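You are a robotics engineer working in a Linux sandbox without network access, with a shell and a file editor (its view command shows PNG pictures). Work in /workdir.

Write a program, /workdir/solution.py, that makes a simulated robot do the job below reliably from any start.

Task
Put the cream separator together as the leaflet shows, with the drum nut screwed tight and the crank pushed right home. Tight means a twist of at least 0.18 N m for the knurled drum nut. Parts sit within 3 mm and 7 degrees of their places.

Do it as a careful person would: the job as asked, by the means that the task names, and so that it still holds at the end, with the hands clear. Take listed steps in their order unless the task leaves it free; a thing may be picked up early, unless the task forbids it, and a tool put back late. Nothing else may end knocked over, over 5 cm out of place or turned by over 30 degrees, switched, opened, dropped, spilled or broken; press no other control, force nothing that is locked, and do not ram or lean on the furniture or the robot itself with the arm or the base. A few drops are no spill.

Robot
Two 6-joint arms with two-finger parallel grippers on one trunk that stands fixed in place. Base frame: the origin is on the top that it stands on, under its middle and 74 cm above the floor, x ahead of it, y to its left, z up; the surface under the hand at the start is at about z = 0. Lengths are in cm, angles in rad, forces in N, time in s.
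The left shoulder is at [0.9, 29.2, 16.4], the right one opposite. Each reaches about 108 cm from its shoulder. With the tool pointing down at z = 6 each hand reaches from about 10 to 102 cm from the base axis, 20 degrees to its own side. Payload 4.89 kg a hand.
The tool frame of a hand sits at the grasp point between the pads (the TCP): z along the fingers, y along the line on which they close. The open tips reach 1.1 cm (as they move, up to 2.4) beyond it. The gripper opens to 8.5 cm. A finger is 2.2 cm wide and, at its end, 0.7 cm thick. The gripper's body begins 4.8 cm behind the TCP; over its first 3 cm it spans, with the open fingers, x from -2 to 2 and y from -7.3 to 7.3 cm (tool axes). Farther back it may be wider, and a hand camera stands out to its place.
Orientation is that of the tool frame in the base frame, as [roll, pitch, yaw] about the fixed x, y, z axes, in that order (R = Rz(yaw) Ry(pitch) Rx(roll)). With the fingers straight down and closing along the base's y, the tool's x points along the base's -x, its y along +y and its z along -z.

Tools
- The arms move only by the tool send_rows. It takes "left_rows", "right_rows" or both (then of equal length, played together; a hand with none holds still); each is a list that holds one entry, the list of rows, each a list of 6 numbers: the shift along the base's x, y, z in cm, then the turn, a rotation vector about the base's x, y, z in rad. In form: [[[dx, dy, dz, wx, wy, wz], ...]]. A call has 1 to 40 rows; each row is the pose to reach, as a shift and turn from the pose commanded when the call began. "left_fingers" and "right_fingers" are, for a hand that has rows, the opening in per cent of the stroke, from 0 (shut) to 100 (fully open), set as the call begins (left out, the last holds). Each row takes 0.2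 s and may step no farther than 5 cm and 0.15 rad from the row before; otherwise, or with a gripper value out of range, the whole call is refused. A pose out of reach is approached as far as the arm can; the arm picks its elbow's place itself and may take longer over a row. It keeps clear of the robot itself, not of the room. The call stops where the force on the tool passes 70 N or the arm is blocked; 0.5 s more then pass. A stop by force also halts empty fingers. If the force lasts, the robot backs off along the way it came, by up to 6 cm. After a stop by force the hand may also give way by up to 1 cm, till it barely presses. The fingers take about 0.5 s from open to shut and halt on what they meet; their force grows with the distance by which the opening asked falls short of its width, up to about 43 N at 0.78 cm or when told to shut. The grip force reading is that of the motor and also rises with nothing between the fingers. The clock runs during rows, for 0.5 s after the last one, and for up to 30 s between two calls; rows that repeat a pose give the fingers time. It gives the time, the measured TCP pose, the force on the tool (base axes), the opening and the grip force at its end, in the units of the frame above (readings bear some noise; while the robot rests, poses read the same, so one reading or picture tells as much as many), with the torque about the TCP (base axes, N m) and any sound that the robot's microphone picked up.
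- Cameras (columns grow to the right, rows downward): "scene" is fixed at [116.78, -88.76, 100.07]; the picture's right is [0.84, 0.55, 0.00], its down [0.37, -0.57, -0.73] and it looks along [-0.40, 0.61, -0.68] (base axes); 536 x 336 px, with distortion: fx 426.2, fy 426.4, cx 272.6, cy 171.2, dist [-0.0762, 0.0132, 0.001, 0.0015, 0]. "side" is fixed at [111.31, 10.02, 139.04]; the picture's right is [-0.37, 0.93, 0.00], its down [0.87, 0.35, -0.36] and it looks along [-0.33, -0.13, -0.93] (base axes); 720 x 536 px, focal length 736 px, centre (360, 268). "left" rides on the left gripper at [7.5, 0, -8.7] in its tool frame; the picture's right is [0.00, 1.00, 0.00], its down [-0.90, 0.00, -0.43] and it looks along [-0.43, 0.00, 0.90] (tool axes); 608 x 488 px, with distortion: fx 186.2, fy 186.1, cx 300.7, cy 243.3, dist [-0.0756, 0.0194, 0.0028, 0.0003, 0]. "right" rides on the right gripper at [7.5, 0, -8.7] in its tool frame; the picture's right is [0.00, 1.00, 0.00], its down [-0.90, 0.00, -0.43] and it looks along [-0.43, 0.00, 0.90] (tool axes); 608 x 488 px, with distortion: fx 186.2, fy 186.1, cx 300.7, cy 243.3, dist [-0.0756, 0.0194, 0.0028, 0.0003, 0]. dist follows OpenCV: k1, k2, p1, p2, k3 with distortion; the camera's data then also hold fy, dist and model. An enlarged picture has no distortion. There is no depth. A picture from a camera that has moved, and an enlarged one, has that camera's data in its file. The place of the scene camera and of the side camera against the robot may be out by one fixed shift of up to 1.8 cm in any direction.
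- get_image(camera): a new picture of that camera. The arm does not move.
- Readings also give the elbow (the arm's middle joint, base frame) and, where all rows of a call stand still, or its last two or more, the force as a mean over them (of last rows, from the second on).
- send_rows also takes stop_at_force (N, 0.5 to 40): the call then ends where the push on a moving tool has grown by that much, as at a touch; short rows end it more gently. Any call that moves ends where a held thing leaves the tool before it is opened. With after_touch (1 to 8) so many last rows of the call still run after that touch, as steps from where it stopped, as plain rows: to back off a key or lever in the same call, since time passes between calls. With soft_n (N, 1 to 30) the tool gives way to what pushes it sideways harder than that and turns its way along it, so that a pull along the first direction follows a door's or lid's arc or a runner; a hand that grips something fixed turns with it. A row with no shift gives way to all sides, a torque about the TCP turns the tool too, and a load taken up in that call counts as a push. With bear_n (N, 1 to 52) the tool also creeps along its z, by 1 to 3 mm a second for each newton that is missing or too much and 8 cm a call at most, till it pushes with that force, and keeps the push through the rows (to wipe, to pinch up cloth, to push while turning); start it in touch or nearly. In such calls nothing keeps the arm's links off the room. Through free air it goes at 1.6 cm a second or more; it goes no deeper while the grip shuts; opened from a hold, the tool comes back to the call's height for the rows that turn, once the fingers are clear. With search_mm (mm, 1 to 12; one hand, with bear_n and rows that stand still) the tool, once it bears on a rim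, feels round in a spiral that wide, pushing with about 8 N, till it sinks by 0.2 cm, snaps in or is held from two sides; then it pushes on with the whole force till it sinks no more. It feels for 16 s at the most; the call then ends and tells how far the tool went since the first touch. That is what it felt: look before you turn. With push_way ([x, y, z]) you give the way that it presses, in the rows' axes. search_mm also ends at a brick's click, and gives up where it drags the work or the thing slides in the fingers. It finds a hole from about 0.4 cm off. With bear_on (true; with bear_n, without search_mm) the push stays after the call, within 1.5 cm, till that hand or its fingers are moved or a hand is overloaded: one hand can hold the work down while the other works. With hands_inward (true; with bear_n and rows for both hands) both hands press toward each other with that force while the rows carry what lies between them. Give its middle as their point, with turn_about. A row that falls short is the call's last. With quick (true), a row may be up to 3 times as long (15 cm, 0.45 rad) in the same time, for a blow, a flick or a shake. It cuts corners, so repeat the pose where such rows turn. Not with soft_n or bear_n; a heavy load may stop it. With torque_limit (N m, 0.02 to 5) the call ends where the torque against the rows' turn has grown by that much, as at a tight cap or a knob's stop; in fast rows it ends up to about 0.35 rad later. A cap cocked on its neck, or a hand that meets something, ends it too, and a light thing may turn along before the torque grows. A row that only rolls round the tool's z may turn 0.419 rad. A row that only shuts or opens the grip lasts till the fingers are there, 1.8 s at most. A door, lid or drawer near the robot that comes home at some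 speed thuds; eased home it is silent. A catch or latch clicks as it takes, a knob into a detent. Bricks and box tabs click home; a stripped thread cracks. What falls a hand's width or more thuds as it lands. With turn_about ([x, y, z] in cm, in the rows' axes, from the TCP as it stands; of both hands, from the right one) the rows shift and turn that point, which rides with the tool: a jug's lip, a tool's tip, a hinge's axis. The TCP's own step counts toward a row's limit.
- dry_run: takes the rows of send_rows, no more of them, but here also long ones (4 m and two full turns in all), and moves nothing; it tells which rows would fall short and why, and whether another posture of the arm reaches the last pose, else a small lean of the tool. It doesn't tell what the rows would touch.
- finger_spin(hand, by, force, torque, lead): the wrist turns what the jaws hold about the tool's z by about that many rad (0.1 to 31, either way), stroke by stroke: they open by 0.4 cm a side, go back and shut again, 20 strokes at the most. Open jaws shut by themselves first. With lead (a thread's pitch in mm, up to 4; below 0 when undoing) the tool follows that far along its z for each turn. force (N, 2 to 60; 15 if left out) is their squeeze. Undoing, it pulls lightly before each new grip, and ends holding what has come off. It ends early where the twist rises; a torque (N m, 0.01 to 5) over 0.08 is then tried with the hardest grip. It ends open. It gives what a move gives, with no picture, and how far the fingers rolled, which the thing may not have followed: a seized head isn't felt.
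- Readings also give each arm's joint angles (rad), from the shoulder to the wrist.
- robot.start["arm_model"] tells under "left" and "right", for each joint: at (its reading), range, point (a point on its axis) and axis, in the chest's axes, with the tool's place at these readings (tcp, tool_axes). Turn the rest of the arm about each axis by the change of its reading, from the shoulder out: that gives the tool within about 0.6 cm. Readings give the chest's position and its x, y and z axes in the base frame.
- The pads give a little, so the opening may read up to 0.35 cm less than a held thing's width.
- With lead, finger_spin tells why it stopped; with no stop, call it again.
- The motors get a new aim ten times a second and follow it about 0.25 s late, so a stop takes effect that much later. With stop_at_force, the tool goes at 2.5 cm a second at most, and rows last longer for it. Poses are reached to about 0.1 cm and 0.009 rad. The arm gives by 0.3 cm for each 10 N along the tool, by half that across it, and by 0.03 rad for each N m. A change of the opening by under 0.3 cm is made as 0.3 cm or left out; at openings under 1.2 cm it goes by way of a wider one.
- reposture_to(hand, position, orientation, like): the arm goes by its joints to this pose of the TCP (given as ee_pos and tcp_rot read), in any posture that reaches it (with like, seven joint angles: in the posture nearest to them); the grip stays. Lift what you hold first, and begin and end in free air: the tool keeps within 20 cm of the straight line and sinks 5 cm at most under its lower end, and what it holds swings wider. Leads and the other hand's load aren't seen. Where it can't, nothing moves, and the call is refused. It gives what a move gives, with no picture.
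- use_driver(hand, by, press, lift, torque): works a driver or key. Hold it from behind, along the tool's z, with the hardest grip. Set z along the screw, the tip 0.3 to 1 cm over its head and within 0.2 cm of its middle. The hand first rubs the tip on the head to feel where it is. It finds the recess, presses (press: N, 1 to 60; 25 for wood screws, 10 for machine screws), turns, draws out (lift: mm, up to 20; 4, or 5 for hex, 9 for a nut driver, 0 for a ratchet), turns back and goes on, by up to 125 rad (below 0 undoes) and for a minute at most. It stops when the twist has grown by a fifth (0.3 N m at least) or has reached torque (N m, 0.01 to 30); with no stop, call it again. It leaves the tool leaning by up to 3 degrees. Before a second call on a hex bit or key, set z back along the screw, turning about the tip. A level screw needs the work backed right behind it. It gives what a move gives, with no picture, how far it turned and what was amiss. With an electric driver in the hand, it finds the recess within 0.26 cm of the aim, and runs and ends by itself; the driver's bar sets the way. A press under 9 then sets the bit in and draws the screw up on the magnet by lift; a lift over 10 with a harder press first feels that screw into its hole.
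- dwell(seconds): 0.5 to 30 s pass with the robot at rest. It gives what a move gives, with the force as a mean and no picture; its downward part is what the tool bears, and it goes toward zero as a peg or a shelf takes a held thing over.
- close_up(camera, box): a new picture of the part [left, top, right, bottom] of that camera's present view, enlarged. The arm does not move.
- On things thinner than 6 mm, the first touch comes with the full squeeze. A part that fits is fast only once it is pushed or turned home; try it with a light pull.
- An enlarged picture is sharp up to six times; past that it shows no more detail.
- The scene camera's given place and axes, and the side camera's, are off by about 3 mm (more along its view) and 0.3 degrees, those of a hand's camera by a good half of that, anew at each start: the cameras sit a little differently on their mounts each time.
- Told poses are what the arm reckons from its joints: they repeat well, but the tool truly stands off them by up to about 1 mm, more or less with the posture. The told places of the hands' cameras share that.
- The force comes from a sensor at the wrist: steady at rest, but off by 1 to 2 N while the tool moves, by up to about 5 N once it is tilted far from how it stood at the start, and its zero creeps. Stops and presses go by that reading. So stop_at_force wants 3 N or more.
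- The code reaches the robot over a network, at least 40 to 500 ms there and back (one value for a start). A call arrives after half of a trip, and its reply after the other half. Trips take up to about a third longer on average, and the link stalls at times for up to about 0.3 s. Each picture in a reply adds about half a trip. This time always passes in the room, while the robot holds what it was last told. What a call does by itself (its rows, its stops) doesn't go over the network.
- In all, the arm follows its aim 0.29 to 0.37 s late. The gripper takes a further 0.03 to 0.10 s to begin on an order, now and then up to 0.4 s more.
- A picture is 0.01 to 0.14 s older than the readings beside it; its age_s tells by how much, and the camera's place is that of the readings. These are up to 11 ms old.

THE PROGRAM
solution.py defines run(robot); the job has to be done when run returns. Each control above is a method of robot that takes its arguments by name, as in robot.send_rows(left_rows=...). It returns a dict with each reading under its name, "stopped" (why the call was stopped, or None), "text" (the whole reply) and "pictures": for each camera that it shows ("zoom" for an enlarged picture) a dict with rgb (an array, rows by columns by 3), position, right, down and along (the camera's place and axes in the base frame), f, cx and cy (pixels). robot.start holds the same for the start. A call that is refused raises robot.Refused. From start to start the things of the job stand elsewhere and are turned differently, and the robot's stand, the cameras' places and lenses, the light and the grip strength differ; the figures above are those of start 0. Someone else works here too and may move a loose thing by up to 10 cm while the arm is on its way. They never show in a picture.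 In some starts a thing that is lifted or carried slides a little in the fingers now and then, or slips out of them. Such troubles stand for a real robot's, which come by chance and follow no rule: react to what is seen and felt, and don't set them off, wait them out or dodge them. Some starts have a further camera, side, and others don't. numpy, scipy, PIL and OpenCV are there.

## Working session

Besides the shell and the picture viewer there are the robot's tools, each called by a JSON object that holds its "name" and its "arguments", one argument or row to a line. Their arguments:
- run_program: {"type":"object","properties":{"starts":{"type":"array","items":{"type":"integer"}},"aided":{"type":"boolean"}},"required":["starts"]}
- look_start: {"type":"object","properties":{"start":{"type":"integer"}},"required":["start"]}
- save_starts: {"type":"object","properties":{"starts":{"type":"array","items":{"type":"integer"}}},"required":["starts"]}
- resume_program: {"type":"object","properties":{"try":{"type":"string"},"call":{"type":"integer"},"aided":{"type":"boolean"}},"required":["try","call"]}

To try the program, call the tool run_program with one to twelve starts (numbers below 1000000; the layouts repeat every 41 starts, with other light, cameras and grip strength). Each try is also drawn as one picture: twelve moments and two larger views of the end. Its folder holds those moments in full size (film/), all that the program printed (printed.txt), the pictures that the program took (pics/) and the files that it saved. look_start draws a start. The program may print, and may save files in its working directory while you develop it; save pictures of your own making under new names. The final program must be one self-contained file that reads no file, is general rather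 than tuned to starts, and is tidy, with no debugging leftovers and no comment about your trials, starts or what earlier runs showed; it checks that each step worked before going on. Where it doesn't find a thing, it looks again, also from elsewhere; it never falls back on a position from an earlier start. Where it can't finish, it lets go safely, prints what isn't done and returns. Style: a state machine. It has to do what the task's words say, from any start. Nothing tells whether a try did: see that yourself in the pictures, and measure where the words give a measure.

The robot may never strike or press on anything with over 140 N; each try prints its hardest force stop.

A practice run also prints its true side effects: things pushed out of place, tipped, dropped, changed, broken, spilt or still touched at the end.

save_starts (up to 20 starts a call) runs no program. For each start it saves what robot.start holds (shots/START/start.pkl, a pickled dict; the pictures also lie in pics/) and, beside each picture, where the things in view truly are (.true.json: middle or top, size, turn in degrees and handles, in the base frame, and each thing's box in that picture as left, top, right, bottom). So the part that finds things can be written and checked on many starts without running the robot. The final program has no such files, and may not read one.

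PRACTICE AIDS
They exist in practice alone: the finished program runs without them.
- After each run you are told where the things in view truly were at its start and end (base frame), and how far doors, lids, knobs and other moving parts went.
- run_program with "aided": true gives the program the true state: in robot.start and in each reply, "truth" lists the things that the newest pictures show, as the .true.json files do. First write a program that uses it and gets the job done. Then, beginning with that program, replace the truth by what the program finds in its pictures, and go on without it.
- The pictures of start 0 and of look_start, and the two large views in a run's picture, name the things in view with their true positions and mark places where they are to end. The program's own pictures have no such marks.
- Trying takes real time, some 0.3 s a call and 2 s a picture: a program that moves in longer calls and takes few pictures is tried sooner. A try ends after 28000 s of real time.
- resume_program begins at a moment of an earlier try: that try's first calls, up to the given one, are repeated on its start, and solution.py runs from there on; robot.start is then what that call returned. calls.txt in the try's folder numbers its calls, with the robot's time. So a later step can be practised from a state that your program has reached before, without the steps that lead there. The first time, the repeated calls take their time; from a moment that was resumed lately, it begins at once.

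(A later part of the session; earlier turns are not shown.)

```bash
cd /workdir; ls -R runs/003_start0; cat runs/003_start0/printed.txt | cut -c1-1500; cat runs/003_start0/calls.txt; cat runs/003_start0/pics/*zoom*.json
```

```text
runs/003_start0:
calls.txt
film
film.png
pics
printed.txt
solution.py

runs/003_start0/film:
00_0s.png
01_0s.png
02_0s.png
03_0s.png
04_0s.png
05_0s.png
06_2s.png
07_2s.png
08_2s.png
09_2s.png
10_2s.png
11_2s.png

runs/003_start0/pics:
000_left.json
000_left.png
000_right.json
000_right.png
000_scene.json
000_scene.png
000_side.json
000_side.png
001_zoom.json
001_zoom.png
002_zoom.json
002_zoom.png
003_zoom.json
003_zoom.png
004_zoom.json
004_zoom.png
['Refused', 'start']
2.68 times; it has an f, cx and cy of its own
clock: 2.2
left_ee_pos: [55.58, 8.11, 33.14]
left_tcp_rot: [3.142, 0.002, -3.14]
left_contact_force: [0.1, -0.2, 0.3]
left_mean force: [0.05, -0.02, -0.04]
left_torque: [0.01, 0.02, 0.0]
left_gripper_width: 8.5
left_finger_force: 0.0
left_joint angles: [0.375, 0.22, 0.0, 1.365, 1.587, 1.571, 0.375]
left_elbow: [14.4, 37.89, 57.91]
right_ee_pos: [48.86, -39.52, 36.77]
right_tcp_rot: [-3.14, 0.0, -3.14]
right_contact_force: [-0.3, 0.1, 0.1]
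right_mean force: [-0.07, 0.05, 0.04]
right_torque: [-0.02, -0.03, 0.0]
right_gripper_width: 8.5
right_finger_force: 0.0
right_joint angles: [-0.258, -0.197, 0.0, 1.693, 1.497, 1.573, -0.26]
right_elbow: [-1.89, -39.2, 58.09]
left joints allow a turn about the tool's z of: [3.316, -2.618]
chest position: [0.01, -0.01, 16.41]
chest axes: [[1.0, 0.0, 0.0], [0.0, 1.0, 0.0], [0.0, 0.0, 1.0]] dict_keys(['stopped', 'text', 'clock', 'left_ee_pos', 'left_tcp_rot', 'left_contact_force', 'left_mean force', 'left_torque', 'left_gripper_width', 'left_finger_force', 'left_joint angles', 'left_elbow', 'right_ee_pos', 'right_tcp_rot', 'right_contact_force', 'right_mean force', 'right_torque', 'right_gripper_width', 'right_finger_force', 'right_joint angles', 'right_elbow', "left joints allow a turn about the tool's z of", 'chest position', 'chest axes', 'truth', 'pictures']) dict_keys([])
[{'name': 'separator stand', 'centre': [50.5, 7.9, 5.2], 'size': [17.6, 12.4, 10.3], 'yaw': -86.0, 'tilt': 0, 'foot_top_z': [0.0, 10.3]}, {'name': 'drum bottom', 'centre': [29.4, -34.7, 4.9], 'size': [6.2, 6.0, 9.8], 'yaw': 5.0, 'tilt': 0, 'foot_top_z': [0.0, 9.8]}, {'name': 'drum seal', 'centre': [39.4, -30.2, 1.9], 'size': [6.1, 6.1, 0.4], 'yaw': 90.0, 'tilt': 0, 'foot_top_z': [1.7, 2.1]}, {'name': 'milk distributor', 'centre': [39.4, -21.8, 3.1], 'size': [4.3, 4.3, 4.6], 'yaw': 90.0, 'tilt': 0, 'foot_top_z': [0.8, 5.4]}, {'name': 'cone disc', 'centre': [69.4, -41.7, 1.3], 'size': [5.2, 5.2, 1.6], 'yaw': -25.0, 'tilt': 12, 'foot_top_z': [0.0, 2.6]}, {'name': 'cone disc', 'centre': [64.6, -30.2, 2.5], 'size': [5.2, 5.2, 1.6], 'yaw': 90.0, 'tilt': 0, 'foot_top_z': [1.7, 3.3]}, {'name': 'cone disc', 'centre': [64.6, -21.8, 2.5], 'size': [5.2, 5.2, 1.6], 'yaw': 90.0, 'tilt': 0, 'foot_top_z': [1.7, 3.3]},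 {'name': 'cone disc', 'centre': [63.3, -3.6, 0.8], 'size': [5.2, 5.2, 1.6], 'yaw': 178.0, 'tilt': 0, 'foot_top_z': [0.0, 1.6]}, {'name': 'cone disc', 'centre': [60.8, -42.4, 1.6], 'size': [5.2, 5.2, 1.6], 'yaw': 70.0, 'tilt': 0, 'foot_top_z': [0.8, 2.4]}, {'name': 'cone disc', 'centre': [56.2, -30.2, 2.5], 'size': [5.2, 5.2, 1.6], 'yaw': 90.0, 'tilt': 0, 'foot_top_z': [1.7, 3.3]}, {'name': 'cone disc', 'centre': [56.2, -21.8, 2.5], 'size': [5.2, 5.2, 1.6], 'yaw': 90.0, 'tilt': 0, 'foot_top_z': [1.7, 3.3]}, {'name': 'brass cone', 'centre': [66.8, 5.6, 1.1], 'size': [5.2, 5.2, 2.
1 0.1 s close_up
2 0.5 s close_up
3 0.8 s close_up
4 1.1 s close_up
5 2.2 s send_rows
{"position": [111.31, 10.02, 139.04], "right": [-0.3704, 0.9289, 0.0], "down": [0.8681, 0.3461, -0.3557], "along": [-0.3304, -0.1317, -0.9346], "f": 1973.3, "cx": -42.0, "cy": 718.2, "age_s": 0.117}{"position": [116.78, -88.76, 100.07], "right": [0.8381, 0.5455, 0.0], "down": [0.3713, -0.5705, -0.7326], "along": [-0.3996, 0.614, -0.6806], "f": 1068.4, "cx": 440.4, "cy": 347.3, "age_s": 0.089}{"position": [111.31, 10.02, 139.04], "right": [-0.3704, 0.9289, 0.0], "down": [0.8681, 0.3461, -0.3557], "along": [-0.3304, -0.1317, -0.9346], "f": 1518.0, "cx": 463.1, "cy": 428.8, "age_s": 0.071}{"position": [111.31, 10.02, 139.04], "right": [-0.3704, 0.9289, 0.0], "down": [0.8681, 0.3461, -0.3557], "along": [-0.3304, -0.1317, -0.9346], "f": 1794.0, "cx": -90.7, "cy": 214.4, "age_s": 0.068}
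```

View /workdir/runs/003_start0/film.png

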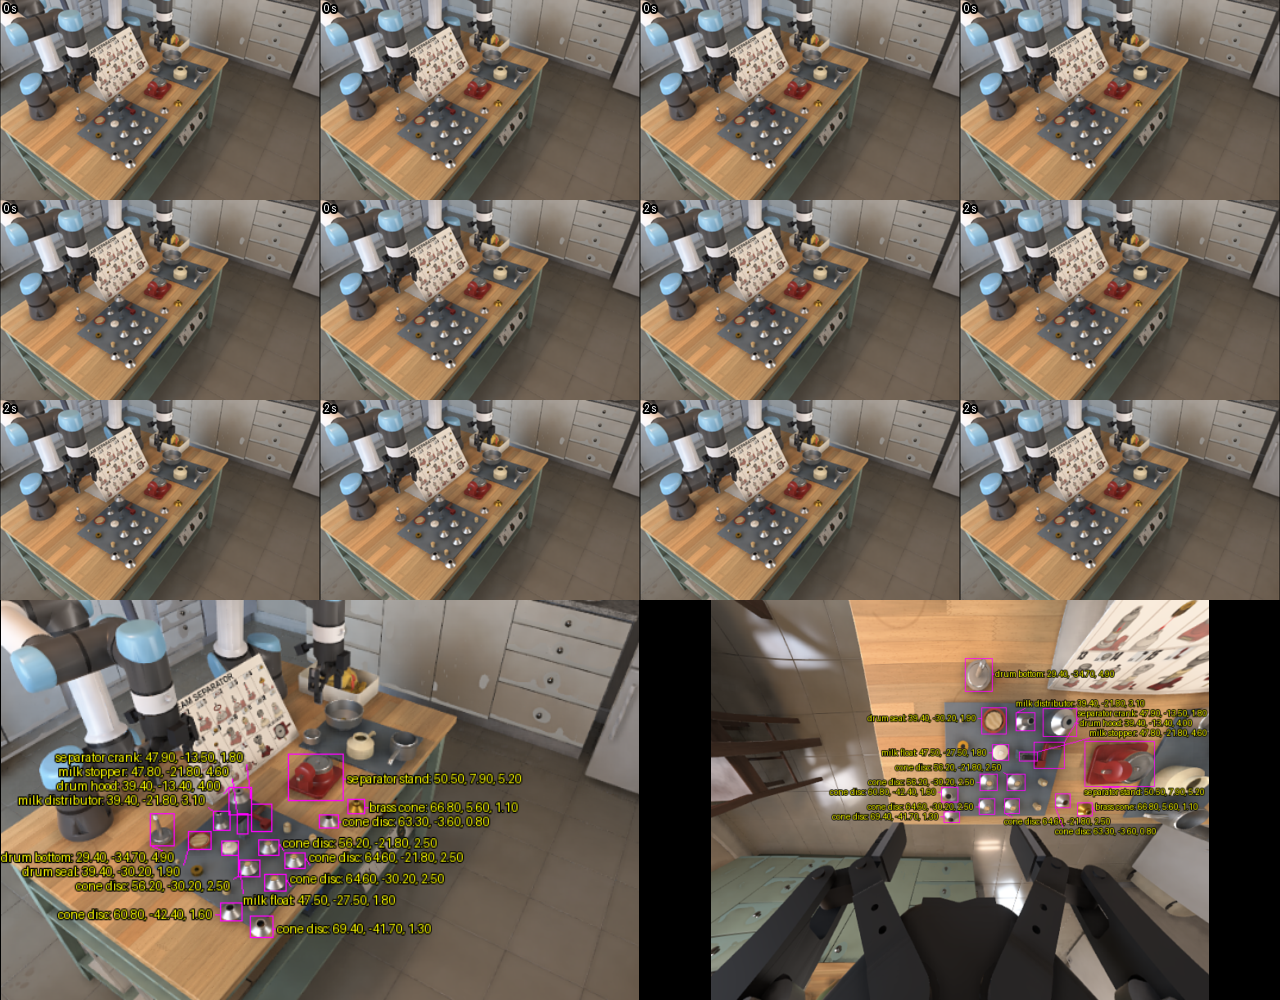

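View /workdir/runs/003_start0/pics/002_zoom.png

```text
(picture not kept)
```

View /workdir/runs/003_start0/pics/003_zoom.png

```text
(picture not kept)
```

View /workdir/runs/003_start0/pics/004_zoom.png

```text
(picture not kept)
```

```bash
cd /workdir; cat > solution.py <<'E'
import numpy as np, pickle, os
from scipy.spatial.transform import Rotation as Rot
def run(robot):
    print(os.getcwd(), os.listdir('.'))
    st=robot.start
    def go(h,p,R,cur):
        p0=np.array(cur[h+'_ee_pos']); R0=Rot.from_euler('xyz',cur[h+'_tcp_rot'])
        d=np.array(p)-p0; w=(R*R0.inv()).as_rotvec()
        n=int(max(np.linalg.norm(d)/4,np.linalg.norm(w)/0.12))+1
        rows=[list(map(float,np.r_[d*(i+1)/n,w*(i+1)/n])) for i in range(n)]
        r=robot.send_rows(**{h+'_rows':[rows]}); print(r['text'],r['pictures'].keys()); return r
    D=Rot.from_euler('xyz',[np.pi,0,np.pi])
    r=go('left',[55,45,35],D,st)
    r=go('right',[50,-55,35],D,r)
    im=robot.get_image(camera='side')
    p=im['pictures']['side']
    # leaflet zooms
    for box in ([385,0,640,200],[400,0,530,90],[500,30,640,130],[385,60,515,160],[480,100,610,200]):
        robot.close_up(camera='side',box=box)
    r=go('left',[52,3,30],Rot.from_euler('z',np.pi*0.5)*D,r)
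    r=go('left',[45,3,25],Rot.from_euler('y',0.35)*Rot.from_euler('z',np.pi*0.999)*D,r)
    robot.get_image(camera='left')
E
```

```text
(no output)
```

{"name": "run_program", "arguments": {
  "starts": [0]
}}

```text
start 0: the program ran to its end; ended at 13 s after 11 calls; force stops 0; side effects: none; picture: runs/004_start0/film.png
truly, at the start (base frame, cm): separator stand middle [50.5, 7.9, 5.2], turned -86.0 degrees; drum bottom middle [29.4, -34.7, 4.9], turned 5.0 degrees; drum seal middle [39.4, -30.2, 1.9], turned 90.0 degrees; milk distributor middle [39.4, -21.8, 3.1], turned 90.0 degrees; cone disc middle [69.4, -41.7, 1.3], turned -25.0 degrees; cone disc middle [64.6, -30.2, 2.5], turned 90.0 degrees; cone disc middle [64.6, -21.8, 2.5], turned 90.0 degrees; cone disc middle [63.3, -3.6, 0.8], turned 178.0 degrees; cone disc middle [60.8, -42.4, 1.6], turned 70.0 degrees; cone disc middle [56.2, -30.2, 2.5], turned 90.0 degrees; cone disc middle [56.2, -21.8, 2.5], turned 90.0 degrees; brass cone middle [66.8, 5.6, 1.1], turned 143.0 degrees; drum hood middle [39.4, -13.4, 4.0], turned 90.0 degrees; milk float middle [47.5, -27.5, 1.8], turned -82.0 degrees; milk stopper middle [47.8, -21.8, 4.6], turned 90.0 degrees; separator crank middle [47.9, -13.5, 1.8], turned 90.0 degrees
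truly, at the end (base frame, cm): separator stand middle [50.5, 7.9, 5.2], turned -86.0 degrees; drum bottom middle [29.4, -34.7, 4.9], turned 5.0 degrees; drum seal middle [39.4, -30.2, 1.9], turned 90.0 degrees; milk distributor middle [39.4, -21.8, 3.1], turned 90.0 degrees; cone disc middle [69.4, -41.7, 1.3], turned -25.0 degrees; cone disc middle [64.6, -30.2, 2.5], turned 90.0 degrees; cone disc middle [64.6, -21.8, 2.5], turned 90.0 degrees; cone disc middle [63.3, -3.6, 0.8], turned 178.0 degrees; cone disc middle [60.8, -42.4, 1.6], turned 70.0 degrees; cone disc middle [56.2, -30.2, 2.5], turned 90.0 degrees; cone disc middle [56.2, -21.8, 2.5], turned 90.0 degrees; brass cone middle [66.8, 5.6, 1.1], turned 143.0 degrees; drum hood middle [39.4, -13.4, 4.0], turned 90.0 degrees; milk float middle [47.5, -27.5, 1.8], turned -82.0 degrees; milk stopper middle [47.8, -21.8, 4.6], turned 90.0 degrees; separator crank middle [47.9, -13.5, 1.8], turned 90.0 degrees
, 1.0]] dict_keys([])
clock: 4.6
left_ee_pos: [54.98, 44.99, 35.02]
left_tcp_rot: [3.142, 0.002, -3.14]
left_contact_force: [0.2, -0.5, 0.2]
left_torque: [0.07, 0.02, -0.01]
left_gripper_width: 8.5
left_finger_force: 0.1
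left_joint angles: [-0.337, -0.047, 0.0, 1.609, 1.564, 1.571, -0.335]
left_elbow: [4.29, 40.71, 58.9]
right_ee_pos: [49.96, -55.09, 35.02]
right_tcp_rot: [-3.142, 0.0, -3.141]
right_contact_force: [0.1, -0.4, 0.2]
right_torque: [0.06, 0.04, 0.01]
right_gripper_width: 8.5
right_finger_force: 0.0
right_joint angles: [-0.585, -0.126, 0.0, 1.681, 1.555, 1.571, -0.586]
right_elbow: [1.89, -38.51, 58.6]
right joints allow a turn about the tool's z of: [3.491, -2.443]
chest position: [0.01, -0.01, 16.41]
chest axes: [[1.0, 0.0, 0.0], [0.0, 1.0, 0.0], [0.0, 0.0, 1.0]] dict_keys([])
clock: 10.2
left_ee_pos: [51.99, 2.93, 30.03]
left_tcp_rot: [3.14, 0.0, -1.576]
left_contact_force: [-0.1, -0.1, 0.2]
left_torque: [0.03, 0.01, -0.01]
left_gripper_width: 8.5
left_finger_force: 0.2
left_joint angles: [0.48, 0.234, 0.0, 1.428, 1.66, 1.571, 2.046]
left_elbow: [14.42, 36.78, 57.8]
right_ee_pos: [49.95, -55.05, 35.0]
right_tcp_rot: [-3.14, 0.0, -3.141]
right_contact_force: [0.0, -0.4, 0.0]
right_torque: [0.04, 0.02, 0.01]
right_gripper_width: 8.5
right_finger_force: 0.1
right_joint angles: [-0.585, -0.127, 0.0, 1.682, 1.557, 1.573, -0.585]
right_elbow: [1.89, -38.51, 58.6]
left joints allow a turn about the tool's z of: [5.061, -0.873]
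chest position: [0.01, -0.01, 16.41]
chest axes: [[1.0, -0.0001, 0.0], [0.0001, 1.0, 0.0], [0.0, 0.0, 1.0]] dict_keys([])
clock: 13.0
left_ee_pos: [47.53, 3.11, 26.75]
left_tcp_rot: [3.068, 0.228, -0.577]
left_contact_force: [0.6, -0.6, 0.1]
left_torque: [0.09, 0.07, -0.01]
left_gripper_width: 8.5
left_finger_force: 0.1
left_joint angles: [0.492, 0.284, 0.0, 1.405, 1.456, 1.518, 3.058]
left_elbow: [16.2, 35.8, 57.21]
left hand out of reach, approached as far as the arm can: row 10 (row 10: joint 6 at its end (1 is at the shoulder); short by 0.6 cm and 0.105 rad)
right_ee_pos: [49.95, -55.03, 35.0]
right_tcp_rot: [-3.14, 0.0, -3.141]
right_contact_force: [0.0, -0.1, -0.1]
right_torque: [0.0, 0.02, 0.0]
right_gripper_width: 8.5
right_finger_force: 0.0
right_joint angles: [-0.583, -0.127, 0.0, 1.682, 1.557, 1.573, -0.585]
right_elbow: [1.89, -38.51, 58.6]
left joints allow a turn about the tool's z of: [6.109, 0.0]
chest position: [0.01, -0.01, 16.41]
chest axes: [[1.0, 0.0, 0.0], [0.0, 1.0, 0.0], [0.0, 0.0, 1.0]] dict_keys([])
```

```bash
cd /workdir; head -3 runs/004_start0/printed.txt; ls runs/004_start0/pics
```

```text
/workdir/runs/004_start0 ['.link', 'solution.py', 'printed.txt', 'pics']
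clock: 2.8
left_ee_pos: [54.96, 45.01, 35.02]
000_left.json
000_left.png
000_right.json
000_right.png
000_scene.json
000_scene.png
000_side.json
000_side.png
003_side.json
003_side.png
004_zoom.json
004_zoom.png
006_zoom.json
006_zoom.png
007_zoom.json
007_zoom.png
008_zoom.json
008_zoom.png
009_zoom.json
009_zoom.png
013_left.json
013_left.png
```

View /workdir/runs/004_start0/pics/002_zoom.png

```text
The path /workdir/runs/004_start0/pics/002_zoom.png does not exist. Please provide a valid path.
```

View /workdir/runs/004_start0/pics/004_zoom.png

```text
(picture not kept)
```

View /workdir/runs/004_start0/pics/006_zoom.png

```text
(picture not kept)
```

View /workdir/runs/004_start0/pics/009_zoom.png

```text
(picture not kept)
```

View /workdir/runs/004_start0/pics/013_left.png

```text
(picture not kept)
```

```bash
mkdir -p /workdir/dev; cd /workdir/dev; cat > lib0.py <<'E'
import numpy as np, cv2, pickle, os, time
from scipy.spatial.transform import Rotation as Rot
DOWN=Rot.from_euler('xyz',[np.pi,0,np.pi]).as_matrix()
def Rz(a): return Rot.from_euler('z',a).as_matrix()
def Ry(a): return Rot.from_euler('y',a).as_matrix()
def Rx(a): return Rot.from_euler('x',a).as_matrix()
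CAM_P=np.array([7.5,0,-8.7]); CAM_A=np.array([-0.4338,0,0.901])
def project(pic,P):
    P=np.atleast_2d(P)-pic['position']
    z=P@pic['along']; x=P@pic['right']/z; y=P@pic['down']/z
    if pic.get('dist') is not None:
        k1,k2,p1,p2,k3=pic['dist']; r2=x*x+y*y; s=1+k1*r2+k2*r2*r2
        x,y=x*s+2*p1*x*y+p2*(r2+2*x*x), y*s+p1*(r2+2*y*y)+2*p2*x*y
    return np.c_[pic['f']*x+pic['cx'],pic.get('fy',pic['f'])*y+pic['cy']]
class Bot:
    def __init__(s,robot):
        s.r=robot; s.last=robot.start; s.cmd={}; s.lens={}
        for h in ('left','right'): s.sync(h)
        s.verbose=True
    def pose(s,h): return np.array(s.last[h+'_ee_pos'],float),Rot.from_euler('xyz',s.last[h+'_tcp_rot']).as_matrix()
    def sync(s,h): s.cmd[h]=s.pose(h)
    def show(s,h,tag=''):
        r=s.last
        print(tag,'t',r['clock'],h,r[h+'_ee_pos'],r[h+'_tcp_rot'],'F',r.get(h+'_mean force',r[h+'_contact_force']),'T',r[h+'_torque'],'w',r[h+'_gripper_width'],r[h+'_finger_force'],'cmd',np.round(s.cmd[h][0],2),'STOP',r['stopped'])
        std=('clock','left_','right_','chest')
        for l in r['text'].split('\n'):
            if not l.startswith(std) and 'joints allow' not in l: print('     >',l)
    def go(s,h,p=None,R=None,fingers=None,step=4.0,hold=0,tag='',n=None,astep=0.13,**kw):
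        p0,R0=s.cmd[h]
        p=p0 if p is None else np.array(p,float); R=R0 if R is None else R
        d=p-p0; w=Rot.from_matrix(R@R0.T).as_rotvec()
        if n is None: n=int(max(np.linalg.norm(d)/step,np.linalg.norm(w)/astep))+1
        rows=[list(map(float,np.r_[d*(i+1)/n,w*(i+1)/n])) for i in range(n)]
        rows+=[rows[-1]]*hold
        a={h+'_rows':[rows]}; a.update(kw)
        if fingers is not None: a[h+'_fingers']=fingers
        s.last=s.r.send_rows(**a); s.cmd[h]=(p,R)
        if s.last['stopped'] or 'out of reach' in s.last['text'] or 'bear_n' in kw or 'soft_n' in kw: s.sync(h)
        if s.verbose: s.show(h,tag)
        return s.last
    def rel(s,h,d,**kw): return s.go(h,s.cmd[h][0]+np.array(d,float),**kw)
    def cam(s,h):
        p,R=s.pose(h); c=dict(LENS.get(h) or s.r.start['pictures'][h])
        a=CAM_A; 
        c.update(position=p+R@CAM_P,along=R@a,right=R[:,1],down=R@np.array([-a[2],0,a[0]]))
        return c
    def zoom(s,h,P,size):
        c=s.cam(h) if h in('left','right') else (LENS.get(h) or s.r.start['pictures'][h])
        u,v=project(c,np.array(P,float))[0]
        W,H=(608,488) if h in('left','right') else ((720,536) if h=='side' else (536,336))
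        hw=max(c['f']*size/2/((np.array(P)-c['position'])@c['along']),H/12); hh=hw; hw=hh*W/H
        box=[max(0,u-hw),max(0,v-hh),min(W,u+hw),min(H,v+hh)]
        r=s.r.close_up(camera=h,box=[int(round(b)) for b in box]); 
        return r['pictures']['zoom']
    def view(s,h,P,dist,yaw=0,tilt=0.449,**kw):
        # camera looks at P from dist; tilt = angle of camera axis from the vertical
        R=Rz(yaw)@Ry(-(tilt-0.449))@DOWN
        p=np.array(P,float)-R@CAM_A*dist-R@CAM_P
        return s.go(h,p,R,**kw)
LENS={}
E
cat > mk.sh <<'E'
#!/bin/bash
cd /workdir/dev; cat "$@" > /workdir/solution.py
E
chmod +x mk.sh
cat > e1.py <<'E'
def run(robot):
    b=Bot(robot)
    b.go('left',[55,45,35]); b.go('right',[50,-55,35])
    for (x,y) in [(x,y) for y in (0,60,120) for x in (385,455,525)]:
        robot.close_up(camera='side',box=[x,y,x+120,y+89])
    b.view('right',[44,-20,2],30,0,0.449,hold=2)
    robot.get_image(camera='right')
    for P,sz in (([39.4,-30.2,2],8),([39.4,-21.8,3],8),([39.4,-13.4,4],9),([47.8,-21.8,4],10),([47.9,-13.5,2],10),([47.5,-27.5,2],7),([47.8,-38.6,2],6),([39.4,-38.6,2],6)):
        b.zoom('right',P,sz)
    b.go('right',[50,-55,35])
    b.view('left',[50.5,7.9,6],24,0,0.449,hold=2)
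    b.zoom('left',[50.5,7.9,6],22)
    b.view('left',[52,33,5],35,0,0.449,hold=2)
    robot.get_image(camera='left')
E
./mk.sh lib0.py e1.py
```

```text
(no output)
```

{"name": "run_program", "arguments": {
  "starts": [0]
}}

```text
start 0: the program ran to its end; ended at 23 s after 26 calls; force stops 0; side effects: none; picture: runs/005_start0/film.png
truly, at the start (base frame, cm): separator stand middle [50.5, 7.9, 5.2], turned -86.0 degrees; drum bottom middle [29.4, -34.7, 4.9], turned 5.0 degrees; drum seal middle [39.4, -30.2, 1.9], turned 90.0 degrees; milk distributor middle [39.4, -21.8, 3.1], turned 90.0 degrees; cone disc middle [69.4, -41.7, 1.3], turned -25.0 degrees; cone disc middle [64.6, -30.2, 2.5], turned 90.0 degrees; cone disc middle [64.6, -21.8, 2.5], turned 90.0 degrees; cone disc middle [63.3, -3.6, 0.8], turned 178.0 degrees; cone disc middle [60.8, -42.4, 1.6], turned 70.0 degrees; cone disc middle [56.2, -30.2, 2.5], turned 90.0 degrees; cone disc middle [56.2, -21.8, 2.5], turned 90.0 degrees; brass cone middle [66.8, 5.6, 1.1], turned 143.0 degrees; drum hood middle [39.4, -13.4, 4.0], turned 90.0 degrees; milk float middle [47.5, -27.5, 1.8], turned -82.0 degrees; milk stopper middle [47.8, -21.8, 4.6], turned 90.0 degrees; separator crank middle [47.9, -13.5, 1.8], turned 90.0 degrees
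truly, at the end (base frame, cm): separator stand middle [50.5, 7.9, 5.2], turned -86.0 degrees; drum bottom middle [29.4, -34.7, 4.9], turned 5.0 degrees; drum seal middle [39.4, -30.2, 1.9], turned 90.0 degrees; milk distributor middle [39.4, -21.8, 3.1], turned 90.0 degrees; cone disc middle [69.4, -41.7, 1.3], turned -25.0 degrees; cone disc middle [64.6, -30.2, 2.5], turned 90.0 degrees; cone disc middle [64.6, -21.8, 2.5], turned 90.0 degrees; cone disc middle [63.3, -3.6, 0.8], turned 178.0 degrees; cone disc middle [60.8, -42.4, 1.6], turned 70.0 degrees; cone disc middle [56.2, -30.2, 2.5], turned 90.0 degrees; cone disc middle [56.2, -21.8, 2.5], turned 90.0 degrees; brass cone middle [66.8, 5.6, 1.1], turned 143.0 degrees; drum hood middle [39.4, -13.4, 4.0], turned 90.0 degrees; milk float middle [47.5, -27.5, 1.8], turned -82.0 degrees; milk stopper middle [47.8, -21.8, 4.6], turned 90.0 degrees; separator crank middle [47.9, -13.5, 1.8], turned 90.0 degrees
 t 2.8 left [54.98, 45.0, 35.03] [-3.14, 0.002, -3.14] F [0.1, -0.7, 0.1] T [0.09, 0.01, -0.01] w 8.5 0.0 cmd [55. 45. 35.] STOP None
 t 4.4 right [50.01, -55.06, 34.97] [3.14, 0.0, -3.141] F [-0.3, -0.4, -0.2] T [0.04, -0.02, 0.0] w 8.5 0.0 cmd [ 50. -55.  35.] STOP None
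 t 10.5 right [38.47, -20.01, 20.34] [-3.14, 0.0, -3.14] F [-0.25, 0.62, -0.14] T [0.01, -0.05, 0.01] w 8.5 0.1 cmd [ 38.49 -20.    20.33] STOP None
 t 16.1 right [50.0, -55.06, 34.99] [-3.141, 0.0, -3.14] F [-0.2, 0.3, -0.3] T [-0.07, -0.02, 0.0] w 8.5 0.0 cmd [ 50. -55.  35.] STOP None
 t 19.6 left [47.51, 7.86, 18.96] [3.142, 0.002, -3.14] F [-0.23, -0.66, 0.47] T [0.01, -0.01, 0.01] w 8.5 0.0 cmd [47.59  7.9  18.92] STOP None
 t 22.5 left [44.3, 32.96, 27.79] [3.142, 0.002, -3.14] F [0.13, 0.19, 0.49] T [0.06, 0.06, -0.01] w 8.5 0.2 cmd [44.32 33.   27.83] STOP None
```

```bash
cd /workdir; ls runs/005_start0/pics; cat > dev/ut.py <<'E'
import json,glob,cv2,numpy as np,sys,os
def load(path):
    d=json.load(open(path.replace('.png','.json')))
    for k in ('position','right','down','along','dist'):
        if k in d: d[k]=np.array(d[k],float)
    d['rgb']=cv2.imread(path)[:,:,::-1].copy(); return d
def montage(ims,cols,size=None):
    if size: ims=[cv2.resize(i,size,interpolation=cv2.INTER_AREA) for i in ims]
    H=max(i.shape[0] for i in ims); W=max(i.shape[1] for i in ims)
    rows=(len(ims)+cols-1)//cols
    o=np.zeros((rows*H,cols*W,3),np.uint8)
    for k,i in enumerate(ims):
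        if i.ndim==2: i=cv2.cvtColor(i,cv2.COLOR_GRAY2BGR)
        o[k//cols*H:k//cols*H+i.shape[0],k%cols*W:k%cols*W+i.shape[1]]=i
    return o
if __name__=='__main__':
    out=sys.argv[1]; cols=int(sys.argv[2]); sc=float(sys.argv[3]); ims=[]
    for f in sys.argv[4:]:
        i=cv2.imread(f); i=cv2.resize(i,None,fx=sc,fy=sc,interpolation=cv2.INTER_AREA if sc<1 else cv2.INTER_CUBIC)
        cv2.putText(i,os.path.basename(f)[:-4],(3,14),0,0.45,(0,255,255),1); ims.append(i)
    cv2.imwrite(out,montage(ims,cols))
E
python3 - <<'E'
import sys; sys.path.insert(0,'dev')
from ut import *
fs=sorted(glob.glob('runs/005_start0/pics/*zoom.png'))[:9]
# leaflet corners from 004 zoom
z=load('runs/004_start0/pics/004_zoom.png')
c=np.array([[109,27],[650,210],[505,512],[31,343]],float)
cn=(c-[z['cx'],z['cy']])/z['f']
W,H=1900,1230
Hm=cv2.getPerspectiveTransform(np.float32([[10,10],[W-10,10],[W-10,H-10],[10,H-10]]),np.float32(cn))
out=np.zeros((H,W,3),np.uint8)
for f in fs:
    p=load(f); K=np.array([[p['f'],0,p['cx']],[0,p['f'],p['cy']],[0,0,1]])
    w=cv2.warpPerspective(p['rgb'][:,:,::-1],K@Hm,(W,H),flags=cv2.WARP_INVERSE_MAP|cv2.INTER_CUBIC)
    m=cv2.erode(cv2.warpPerspective(np.ones(p['rgb'].shape[:2],np.uint8),K@Hm,(W,H),flags=cv2.WARP_INVERSE_MAP),np.ones((9,9)))>0
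    out[m]=w[m]
cv2.imwrite('pics/leaflet0.png',out)
E
```

```text
000_left.json
000_left.png
000_right.json
000_right.png
000_scene.json
000_scene.png
000_side.json
000_side.png
003_zoom.json
003_zoom.png
004_zoom.json
004_zoom.png
005_zoom.json
005_zoom.png
007_zoom.json
007_zoom.png
008_zoom.json
008_zoom.png
009_zoom.json
009_zoom.png
010_zoom.json
010_zoom.png
011_zoom.json
011_zoom.png
012_zoom.json
012_zoom.png
015_right.json
015_right.png
016_zoom.json
016_zoom.png
017_zoom.json
017_zoom.png
018_zoom.json
018_zoom.png
019_zoom.json
019_zoom.png
020_zoom.json
020_zoom.png
021_zoom.json
021_zoom.png
022_zoom.json
022_zoom.png
023_zoom.json
023_zoom.png
027_zoom.json
027_zoom.png
030_left.json
030_left.png
```

View /workdir/pics/leaflet0.png

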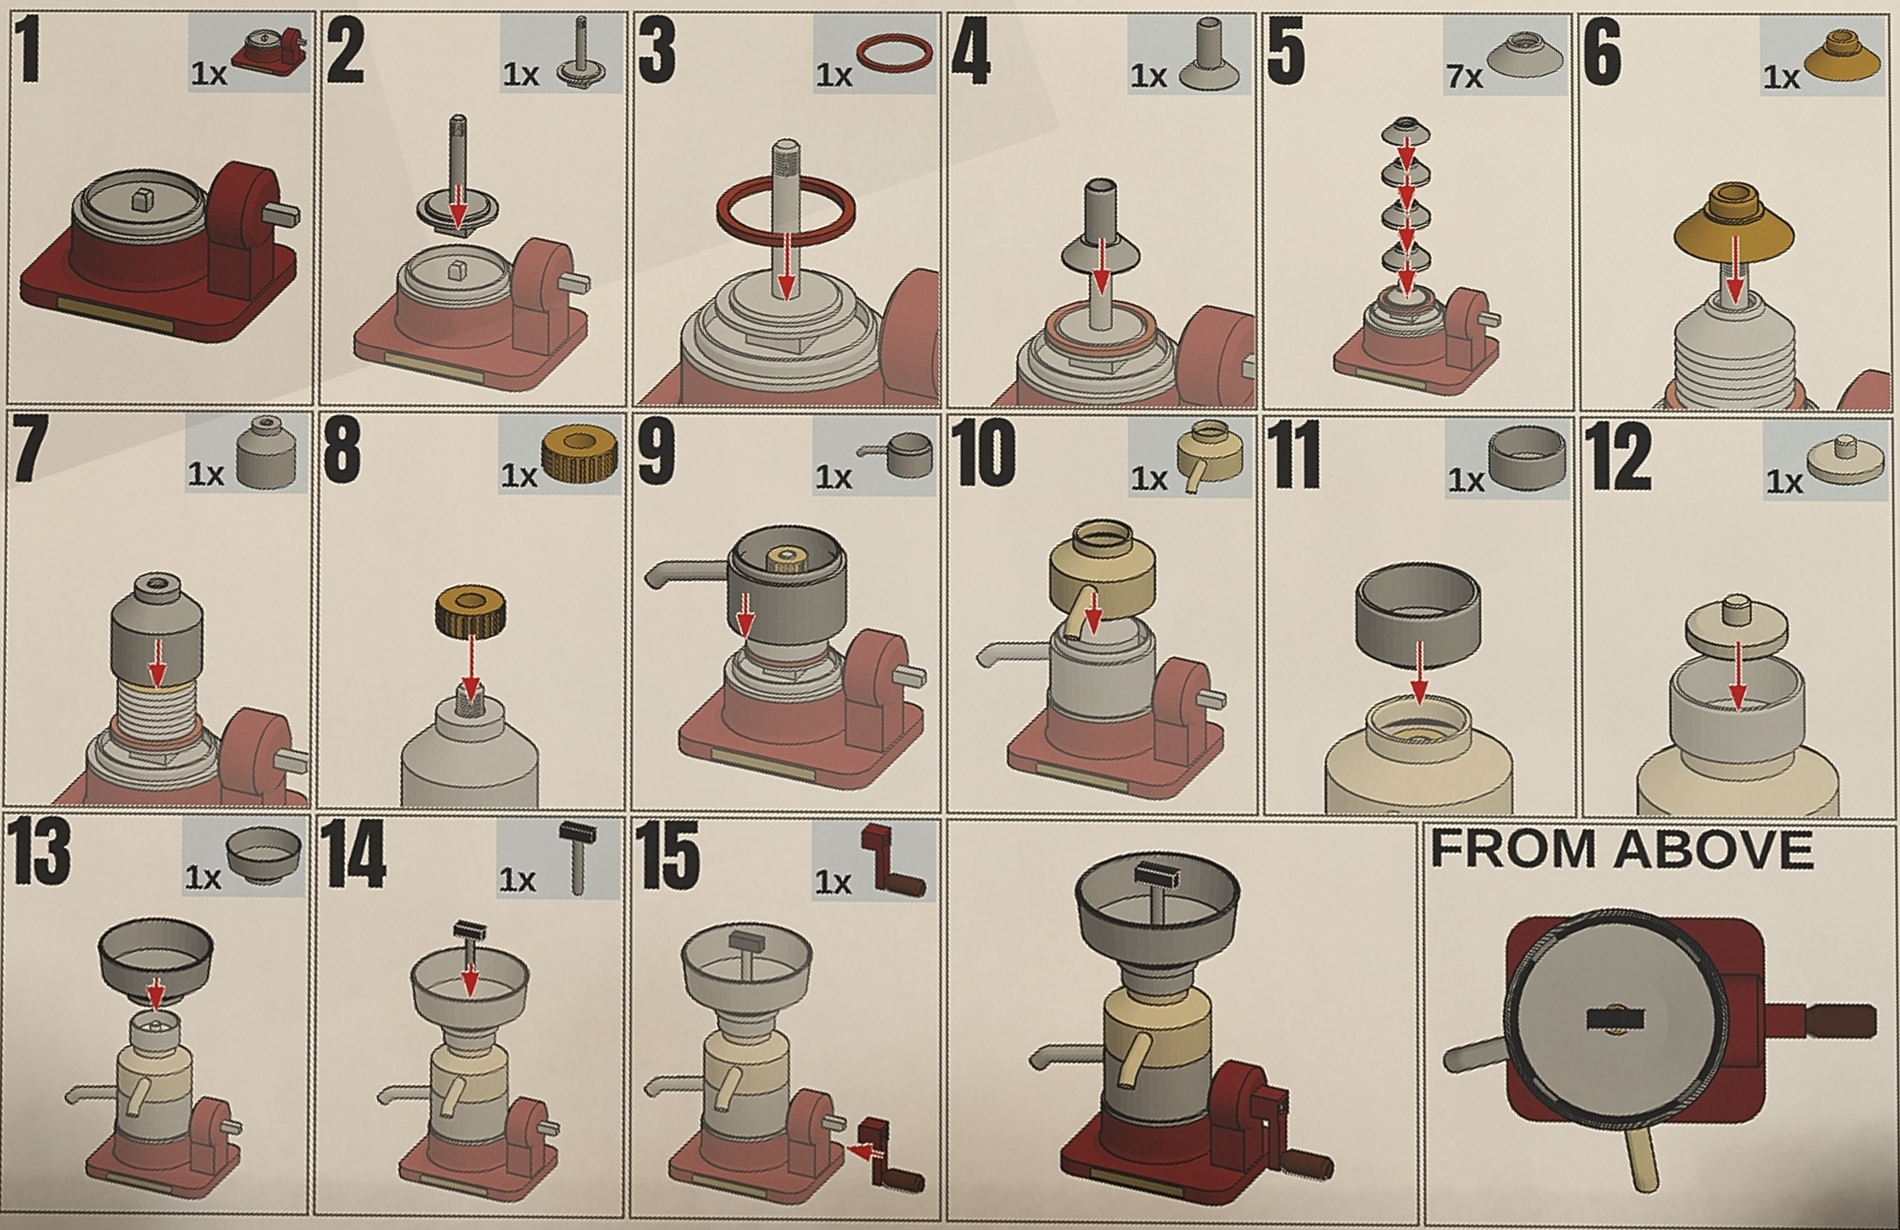

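```bash
cd /workdir; P=runs/005_start0/pics; python3 dev/ut.py pics/m.png 3 1 $P/016_zoom.png $P/017_zoom.png $P/018_zoom.png $P/019_zoom.png $P/020_zoom.png $P/021_zoom.png $P/022_zoom.png $P/027_zoom.png $P/030_left.png; python3 - <<'E'
import json
for s in range(0,40):
    seen={}
    for c in ['scene','side','left','right']:
        t=json.load(open(f'shots/{s}/pics/000_{c}.true.json'))
        for th in t['things']:
            seen[(th['name'],tuple(th['centre']))]=th
    T=list(seen.values())
    def f(n): return ' '.join(f"({t['centre'][0]:.0f},{t['centre'][1]:.0f},{t['centre'][2]:.1f}|{t['yaw']:.0f},{t['tilt']})" for t in T if t['name']==n)
    print(s,'ST',f('separator stand'),'BO',f('drum bottom'),'SE',f('drum seal'),'DI',f('milk distributor'),'BR',f('brass cone'),'HO',f('drum hood'),'FL',f('milk float'),'SP',f('milk stopper'),'CR',f('separator crank'))
E
```

```text
0 ST (50,8,5.2|-86,0) BO (29,-35,4.9|5,0) SE (39,-30,1.9|90,0) DI (39,-22,3.1|90,0) BR (67,6,1.1|143,0) HO (39,-13,4.0|90,0) FL (48,-28,1.8|-82,0) SP (48,-22,4.6|90,0) CR (48,-14,1.8|90,90)
1 ST (52,15,5.2|11,0) BO (34,-29,5.7|90,0) SE (34,-20,1.9|90,0) DI (34,-13,3.1|-90,0) BR (51,-3,2.8|90,0) HO (36,14,3.2|82,0) FL (43,-20,1.8|90,0) SP (42,-14,1.4|63,89) CR (43,-4,1.8|90,90)
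2 ST (60,11,5.2|10,0) BO (44,-29,5.7|90,0) SE (44,-20,1.9|90,0) DI (44,-12,3.1|90,0) BR (69,24,1.1|30,0) HO (44,-3,4.0|90,0) FL (54,-20,1.8|147,0) SP (55,-13,1.4|-53,89) CR (53,-4,1.8|90,90)
3 ST (52,10,5.2|25,0) BO (36,-39,5.7|91,0) SE (36,-30,1.9|91,0) DI (27,-33,2.3|176,0) BR (52,-9,1.9|86,0) HO (35,4,3.2|-95,0) FL (44,-32,1.8|179,0) SP (44,-22,4.6|91,0) CR (44,-13,1.8|91,90)
4 ST (54,3,5.2|27,0) BO (34,-41,4.9|111,0) SE (44,-35,1.9|90,0) DI (37,-32,2.3|161,0) BR (63,-15,1.9|-154,0) HO (44,-18,4.0|90,0) FL (52,-34,1.8|172,0) SP (73,-17,1.4|179,89) CR (53,-18,1.8|90,90)
5 ST (50,3,5.2|83,0) BO (28,-33,4.9|157,0) SE (39,-30,1.9|90,0) DI (41,-22,3.1|131,0) BR (56,-13,2.8|90,0) HO (39,-13,4.0|90,0) FL (48,-30,1.8|90,0) SP (68,-16,1.3|-21,89) CR (48,-14,1.8|90,90)
6 ST (60,3,5.2|96,0) BO (44,-44,5.7|90,0) SE (44,-35,1.9|90,0) DI (37,-30,2.3|-17,0) BR (61,-18,2.8|90,0) HO (44,-2,3.2|-70,0) FL (53,-39,1.8|143,0) SP (55,-29,1.4|-27,89) CR (53,-18,1.8|90,90)
7 ST (55,11,5.2|94,0) BO (44,-34,5.7|90,0) SE (44,-25,1.9|90,0) DI (37,-18,2.3|167,0) BR (68,-5,1.9|65,0) HO (44,-8,4.0|90,0) FL (53,-25,1.8|90,0) SP (58,-14,1.4|116,89) CR (53,-8,1.8|92,90)
8 ST (57,11,5.2|-93,0) BO (28,-30,4.9|74,0) SE (41,-30,1.9|93,0) DI (40,-21,3.1|93,0) BR (56,-8,1.9|-164,0) HO (41,7,3.2|52,0) FL (50,-28,1.8|66,0) SP (49,-21,4.6|93,0) CR (48,-13,1.8|93,90)
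9 ST (63,1,5.2|-26,0) BO (44,-44,5.7|90,0) SE (44,-35,1.9|90,0) DI (45,-28,3.1|-91,0) BR (61,-18,2.8|90,0) HO (44,-18,4.0|90,0) FL (53,-39,1.8|43,0) SP (55,-30,1.4|-3,89) CR (53,-18,1.8|90,90)
10 ST (55,-4,5.2|-135,0) BO (34,-36,4.9|-66,0) SE (44,-40,1.9|90,0) DI (46,-31,3.1|162,0) BR (71,5,1.1|43,0) HO (44,-23,4.0|90,0) FL (53,-40,1.8|90,0) SP (54,-35,1.4|142,89) CR (53,-24,1.8|90,90)
11 ST (49,18,5.2|-64,0) BO (28,-25,4.9|22,0) SE (39,-20,1.9|90,0) DI (39,-12,3.1|90,0) BR (66,19,1.1|-147,0) HO (38,0,4.0|47,0) FL (47,-32,1.8|180,0) SP (48,-12,4.6|90,0) CR (48,-4,1.8|90,90)
12 ST (45,10,5.2|88,0) BO (31,-36,5.7|-42,0) SE (34,-25,1.9|90,0) DI (34,-17,3.1|90,0) BR (56,10,1.1|-177,0) HO (34,-8,4.0|90,0) FL (44,-31,1.8|160,0) SP (41,-20,1.4|73,89) CR (43,-8,1.8|90,90)
13 ST (44,12,5.2|90,0) BO (23,-22,4.9|135,0) SE (34,-25,1.9|90,0) DI (34,-17,3.1|90,0) BR (56,7,1.1|17,0) HO (34,-8,4.0|90,0) FL (43,-25,1.8|90,0) SP (43,-17,4.6|90,0) CR (43,-8,1.8|90,90)
14 ST (55,14,5.2|94,0) BO (42,-28,5.7|-99,0) SE (44,-20,1.9|90,0) DI (47,-11,3.1|150,0) BR (69,16,1.1|-32,0) HO (44,-3,4.0|90,0) FL (52,-19,1.8|53,0) SP (53,-12,4.6|90,0) CR (53,-4,1.8|90,90)
15 ST (54,4,5.2|-53,0) BO (32,-46,4.9|47,0) SE (44,-35,1.9|90,0) DI (44,-27,3.1|90,0) BR (71,12,1.1|34,0) HO (44,-17,4.0|-98,0) FL (54,-34,1.8|54,0) SP (51,-26,1.4|-25,89) CR (53,-18,1.8|90,90)
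16 ST (56,-2,5.2|107,0) BO (33,-39,4.9|88,0) SE (44,-40,1.9|90,0) DI (42,-31,3.1|123,0) BR (66,-22,1.9|-121,0) HO (44,-23,4.0|90,0) FL (53,-40,1.8|90,0) SP (53,-35,1.4|119,89) CR (53,-24,1.8|90,90)
17 ST (43,2,5.2|-154,0) BO (24,-36,4.9|-2,0) SE (34,-30,1.9|90,0) DI (34,-22,3.1|90,0) BR (58,-5,1.1|179,0) HO (34,-13,4.0|90,0) FL (43,-30,1.8|90,0) SP (43,-24,1.4|-101,89) CR (43,-14,1.8|90,90)
18 ST (44,14,5.2|-98,0) BO (22,-24,4.9|-55,0) SE (34,-25,1.9|90,0) DI (39,-17,3.1|-25,0) BR (61,2,1.1|97,0) HO (34,-8,4.0|90,0) FL (44,-29,1.8|-11,0) SP (65,-9,1.2|-112,85) CR (43,-8,1.8|90,90)
19 ST (51,7,5.2|86,0) BO (28,-36,4.9|-47,0) SE (39,-30,1.9|90,0) DI (39,-22,3.1|90,0) BR (65,12,1.1|179,0) HO (39,-13,4.0|90,0) FL (48,-30,1.8|90,0) SP (46,-24,1.4|63,89) CR (48,-14,1.8|90,90)
20 ST (55,6,5.2|90,0) BO (31,-32,2.0|-160,107) SE (44,-25,1.9|90,0) DI (44,-17,3.1|90,0) BR (60,23,1.1|-86,0) HO (44,-8,4.0|90,0) FL (53,-25,1.8|90,0) SP (52,-39,0.9|-103,83) CR (53,-8,1.8|90,90)
21 ST (54,-4,5.2|91,0) BO (31,-48,2.0|67,107) SE (45,-39,1.9|90,0) DI (46,-31,3.1|-25,0) BR (67,-1,1.1|4,0) HO (44,-22,4.0|90,0) FL (53,-36,1.8|-161,0) SP (53,-30,4.6|90,0) CR (53,-22,1.8|90,90)
22 ST (49,6,5.2|174,0) BO (38,-41,5.7|134,0) SE (39,-30,1.9|90,0) DI (39,-22,3.1|90,0) BR (64,-0,1.1|54,0) HO (39,-13,4.0|90,0) FL (47,-28,1.8|165,0) SP (48,-22,4.6|90,0) CR (48,-14,1.8|90,90)
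23 ST (54,10,5.2|32,0) BO (32,-26,4.9|155,0) SE (44,-25,1.9|90,0) DI (44,-17,3.1|90,0) BR (61,-8,2.8|90,0) HO (44,-8,4.0|90,0) FL (53,-25,1.8|90,0) SP (53,-17,4.6|90,0) CR (53,-8,1.8|90,90)
24 ST (55,13,5.2|86,0) BO (32,-19,4.9|-127,0) SE (44,-20,1.9|90,0) DI (43,-12,3.1|104,0) BR (68,5,1.1|-127,0) HO (44,-3,4.0|90,0) FL (54,-23,1.8|-110,0) SP (55,-11,1.4|15,89) CR (53,-4,1.8|90,90)
25 ST (47,9,5.2|103,0) BO (25,-24,4.9|-29,0) SE (34,-25,1.9|90,0) DI (38,-16,3.1|-29,0) BR (55,-7,1.9|153,0) HO (34,-8,4.0|90,0) FL (43,-25,1.8|90,0) SP (45,-15,1.4|-136,89) CR (43,-8,1.8|90,90)
26 ST (53,15,5.2|137,0) BO (33,-24,4.9|-89,0) SE (44,-25,1.9|90,0) DI (48,-17,3.1|-87,0) BR (72,15,1.1|1,0) HO (44,-8,4.0|90,0) FL (53,-28,1.8|-9,0) SP (53,-17,4.6|90,0) CR (53,-8,1.8|90,90)
27 ST (54,2,5.2|172,0) BO (32,-32,4.9|45,0) SE (45,-31,1.9|91,0) DI (45,-22,3.1|91,0) BR (62,-14,2.8|91,0) HO (45,-14,4.0|91,0) FL (52,-28,1.8|88,0) SP (53,-22,4.6|91,0) CR (53,-14,1.8|91,90)
28 ST (45,6,5.2|-25,0) BO (26,-42,4.6|20,40) SE (34,-30,1.9|90,0) DI (37,-21,3.1|-110,0) BR (61,-0,1.1|7,0) HO (33,-8,3.7|-87,12) FL (44,-35,1.8|-8,0) SP (44,-24,1.4|-36,89) CR (43,-14,1.8|90,90)
29 ST (50,15,5.2|94,0) BO (39,-34,5.7|90,0) SE (39,-25,1.9|90,0) DI (32,-29,2.3|-82,0) BR (64,12,1.1|-168,0) HO (39,-8,4.0|90,0) FL (48,-25,1.8|90,0) SP (48,-17,4.6|90,0) CR (48,-8,1.8|90,90)
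30 ST (55,10,5.2|120,0) BO (33,-22,4.9|22,0) SE (44,-25,1.9|90,0) DI (44,-17,3.1|90,0) BR (68,25,1.6|92,11) HO (44,-8,4.0|90,0) FL (54,-25,1.8|-44,0) SP (55,-19,1.4|-80,89) CR (53,-8,1.8|90,90)
31 ST (62,14,5.2|1,0) BO (36,-31,4.6|178,40) SE (44,-20,1.9|90,0) DI (47,-14,3.1|-87,0) BR (61,-3,2.8|90,0) HO (44,-3,4.0|90,0) FL (53,-19,1.8|-10,0) SP (55,-10,1.4|36,89) CR (53,-4,1.8|90,90)
32 ST (47,6,5.2|78,0) BO (32,-41,5.7|-13,0) SE (34,-30,1.9|90,0) DI (34,-22,3.1|90,0) BR (60,-6,1.1|85,0) HO (34,-13,4.0|90,0) FL (43,-30,1.8|90,0) SP (43,-22,4.6|90,0) CR (43,-14,1.8|90,90)
33 ST (57,9,5.2|70,0) BO (42,-38,5.7|176,0) SE (44,-30,1.9|90,0) DI (47,-22,3.1|-104,0) BR (71,2,1.1|-28,0) HO (44,-13,4.0|90,0) FL (53,-28,1.8|-166,0) SP (53,-22,4.6|90,0) CR (53,-14,1.8|90,90)
34 ST (56,9,5.2|-112,0) BO (41,-36,5.7|15,0) SE (44,-25,1.9|90,0) DI (44,-17,3.1|90,0) BR (70,15,1.1|66,0) HO (44,-8,4.0|90,0) FL (53,-25,1.8|90,0) SP (53,-20,1.4|126,89) CR (53,-8,1.8|90,90)
35 ST (54,12,5.2|90,0) BO (35,-18,4.9|-33,0) SE (44,-20,1.9|90,0) DI (44,-13,3.1|-163,0) BR (71,7,1.1|146,0) HO (44,-3,4.0|90,0) FL (53,-20,1.8|90,0) SP (53,-12,4.6|90,0) CR (53,-4,1.8|90,90)
36 ST (60,16,5.2|-121,0) BO (47,-32,5.7|-176,0) SE (45,-21,1.9|88,0) DI (45,-12,3.1|88,0) BR (62,-4,2.8|88,0) HO (43,6,3.2|88,0) FL (55,-23,1.8|-79,0) SP (54,-13,4.6|88,0) CR (54,-4,1.8|88,90)
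37 ST (55,9,5.2|-96,0) BO (34,-35,4.9|137,0) SE (44,-25,1.9|90,0) DI (44,-17,3.1|90,0) BR (68,12,1.1|-168,0) HO (44,-8,4.0|90,0) FL (55,-24,1.8|-97,0) SP (75,-18,1.1|127,98) CR (53,-8,1.8|90,90)
38 ST (56,6,5.2|91,0) BO (33,-42,4.9|-91,0) SE (44,-30,1.9|90,0) DI (37,-28,2.3|-89,0) BR (67,-6,1.1|-87,0) HO (44,-13,4.0|6,0) FL (53,-30,1.8|90,0) SP (55,-36,1.4|150,89) CR (53,-14,1.8|90,90)
39 ST (50,8,5.2|86,0) BO (27,-21,4.9|-44,0) SE (40,-25,1.9|90,0) DI (43,-16,3.1|-178,0) BR (62,7,1.1|108,0) HO (39,-8,4.0|90,0) FL (48,-25,1.8|90,0) SP (48,-17,4.6|90,0) CR (48,-8,1.8|90,90)
```

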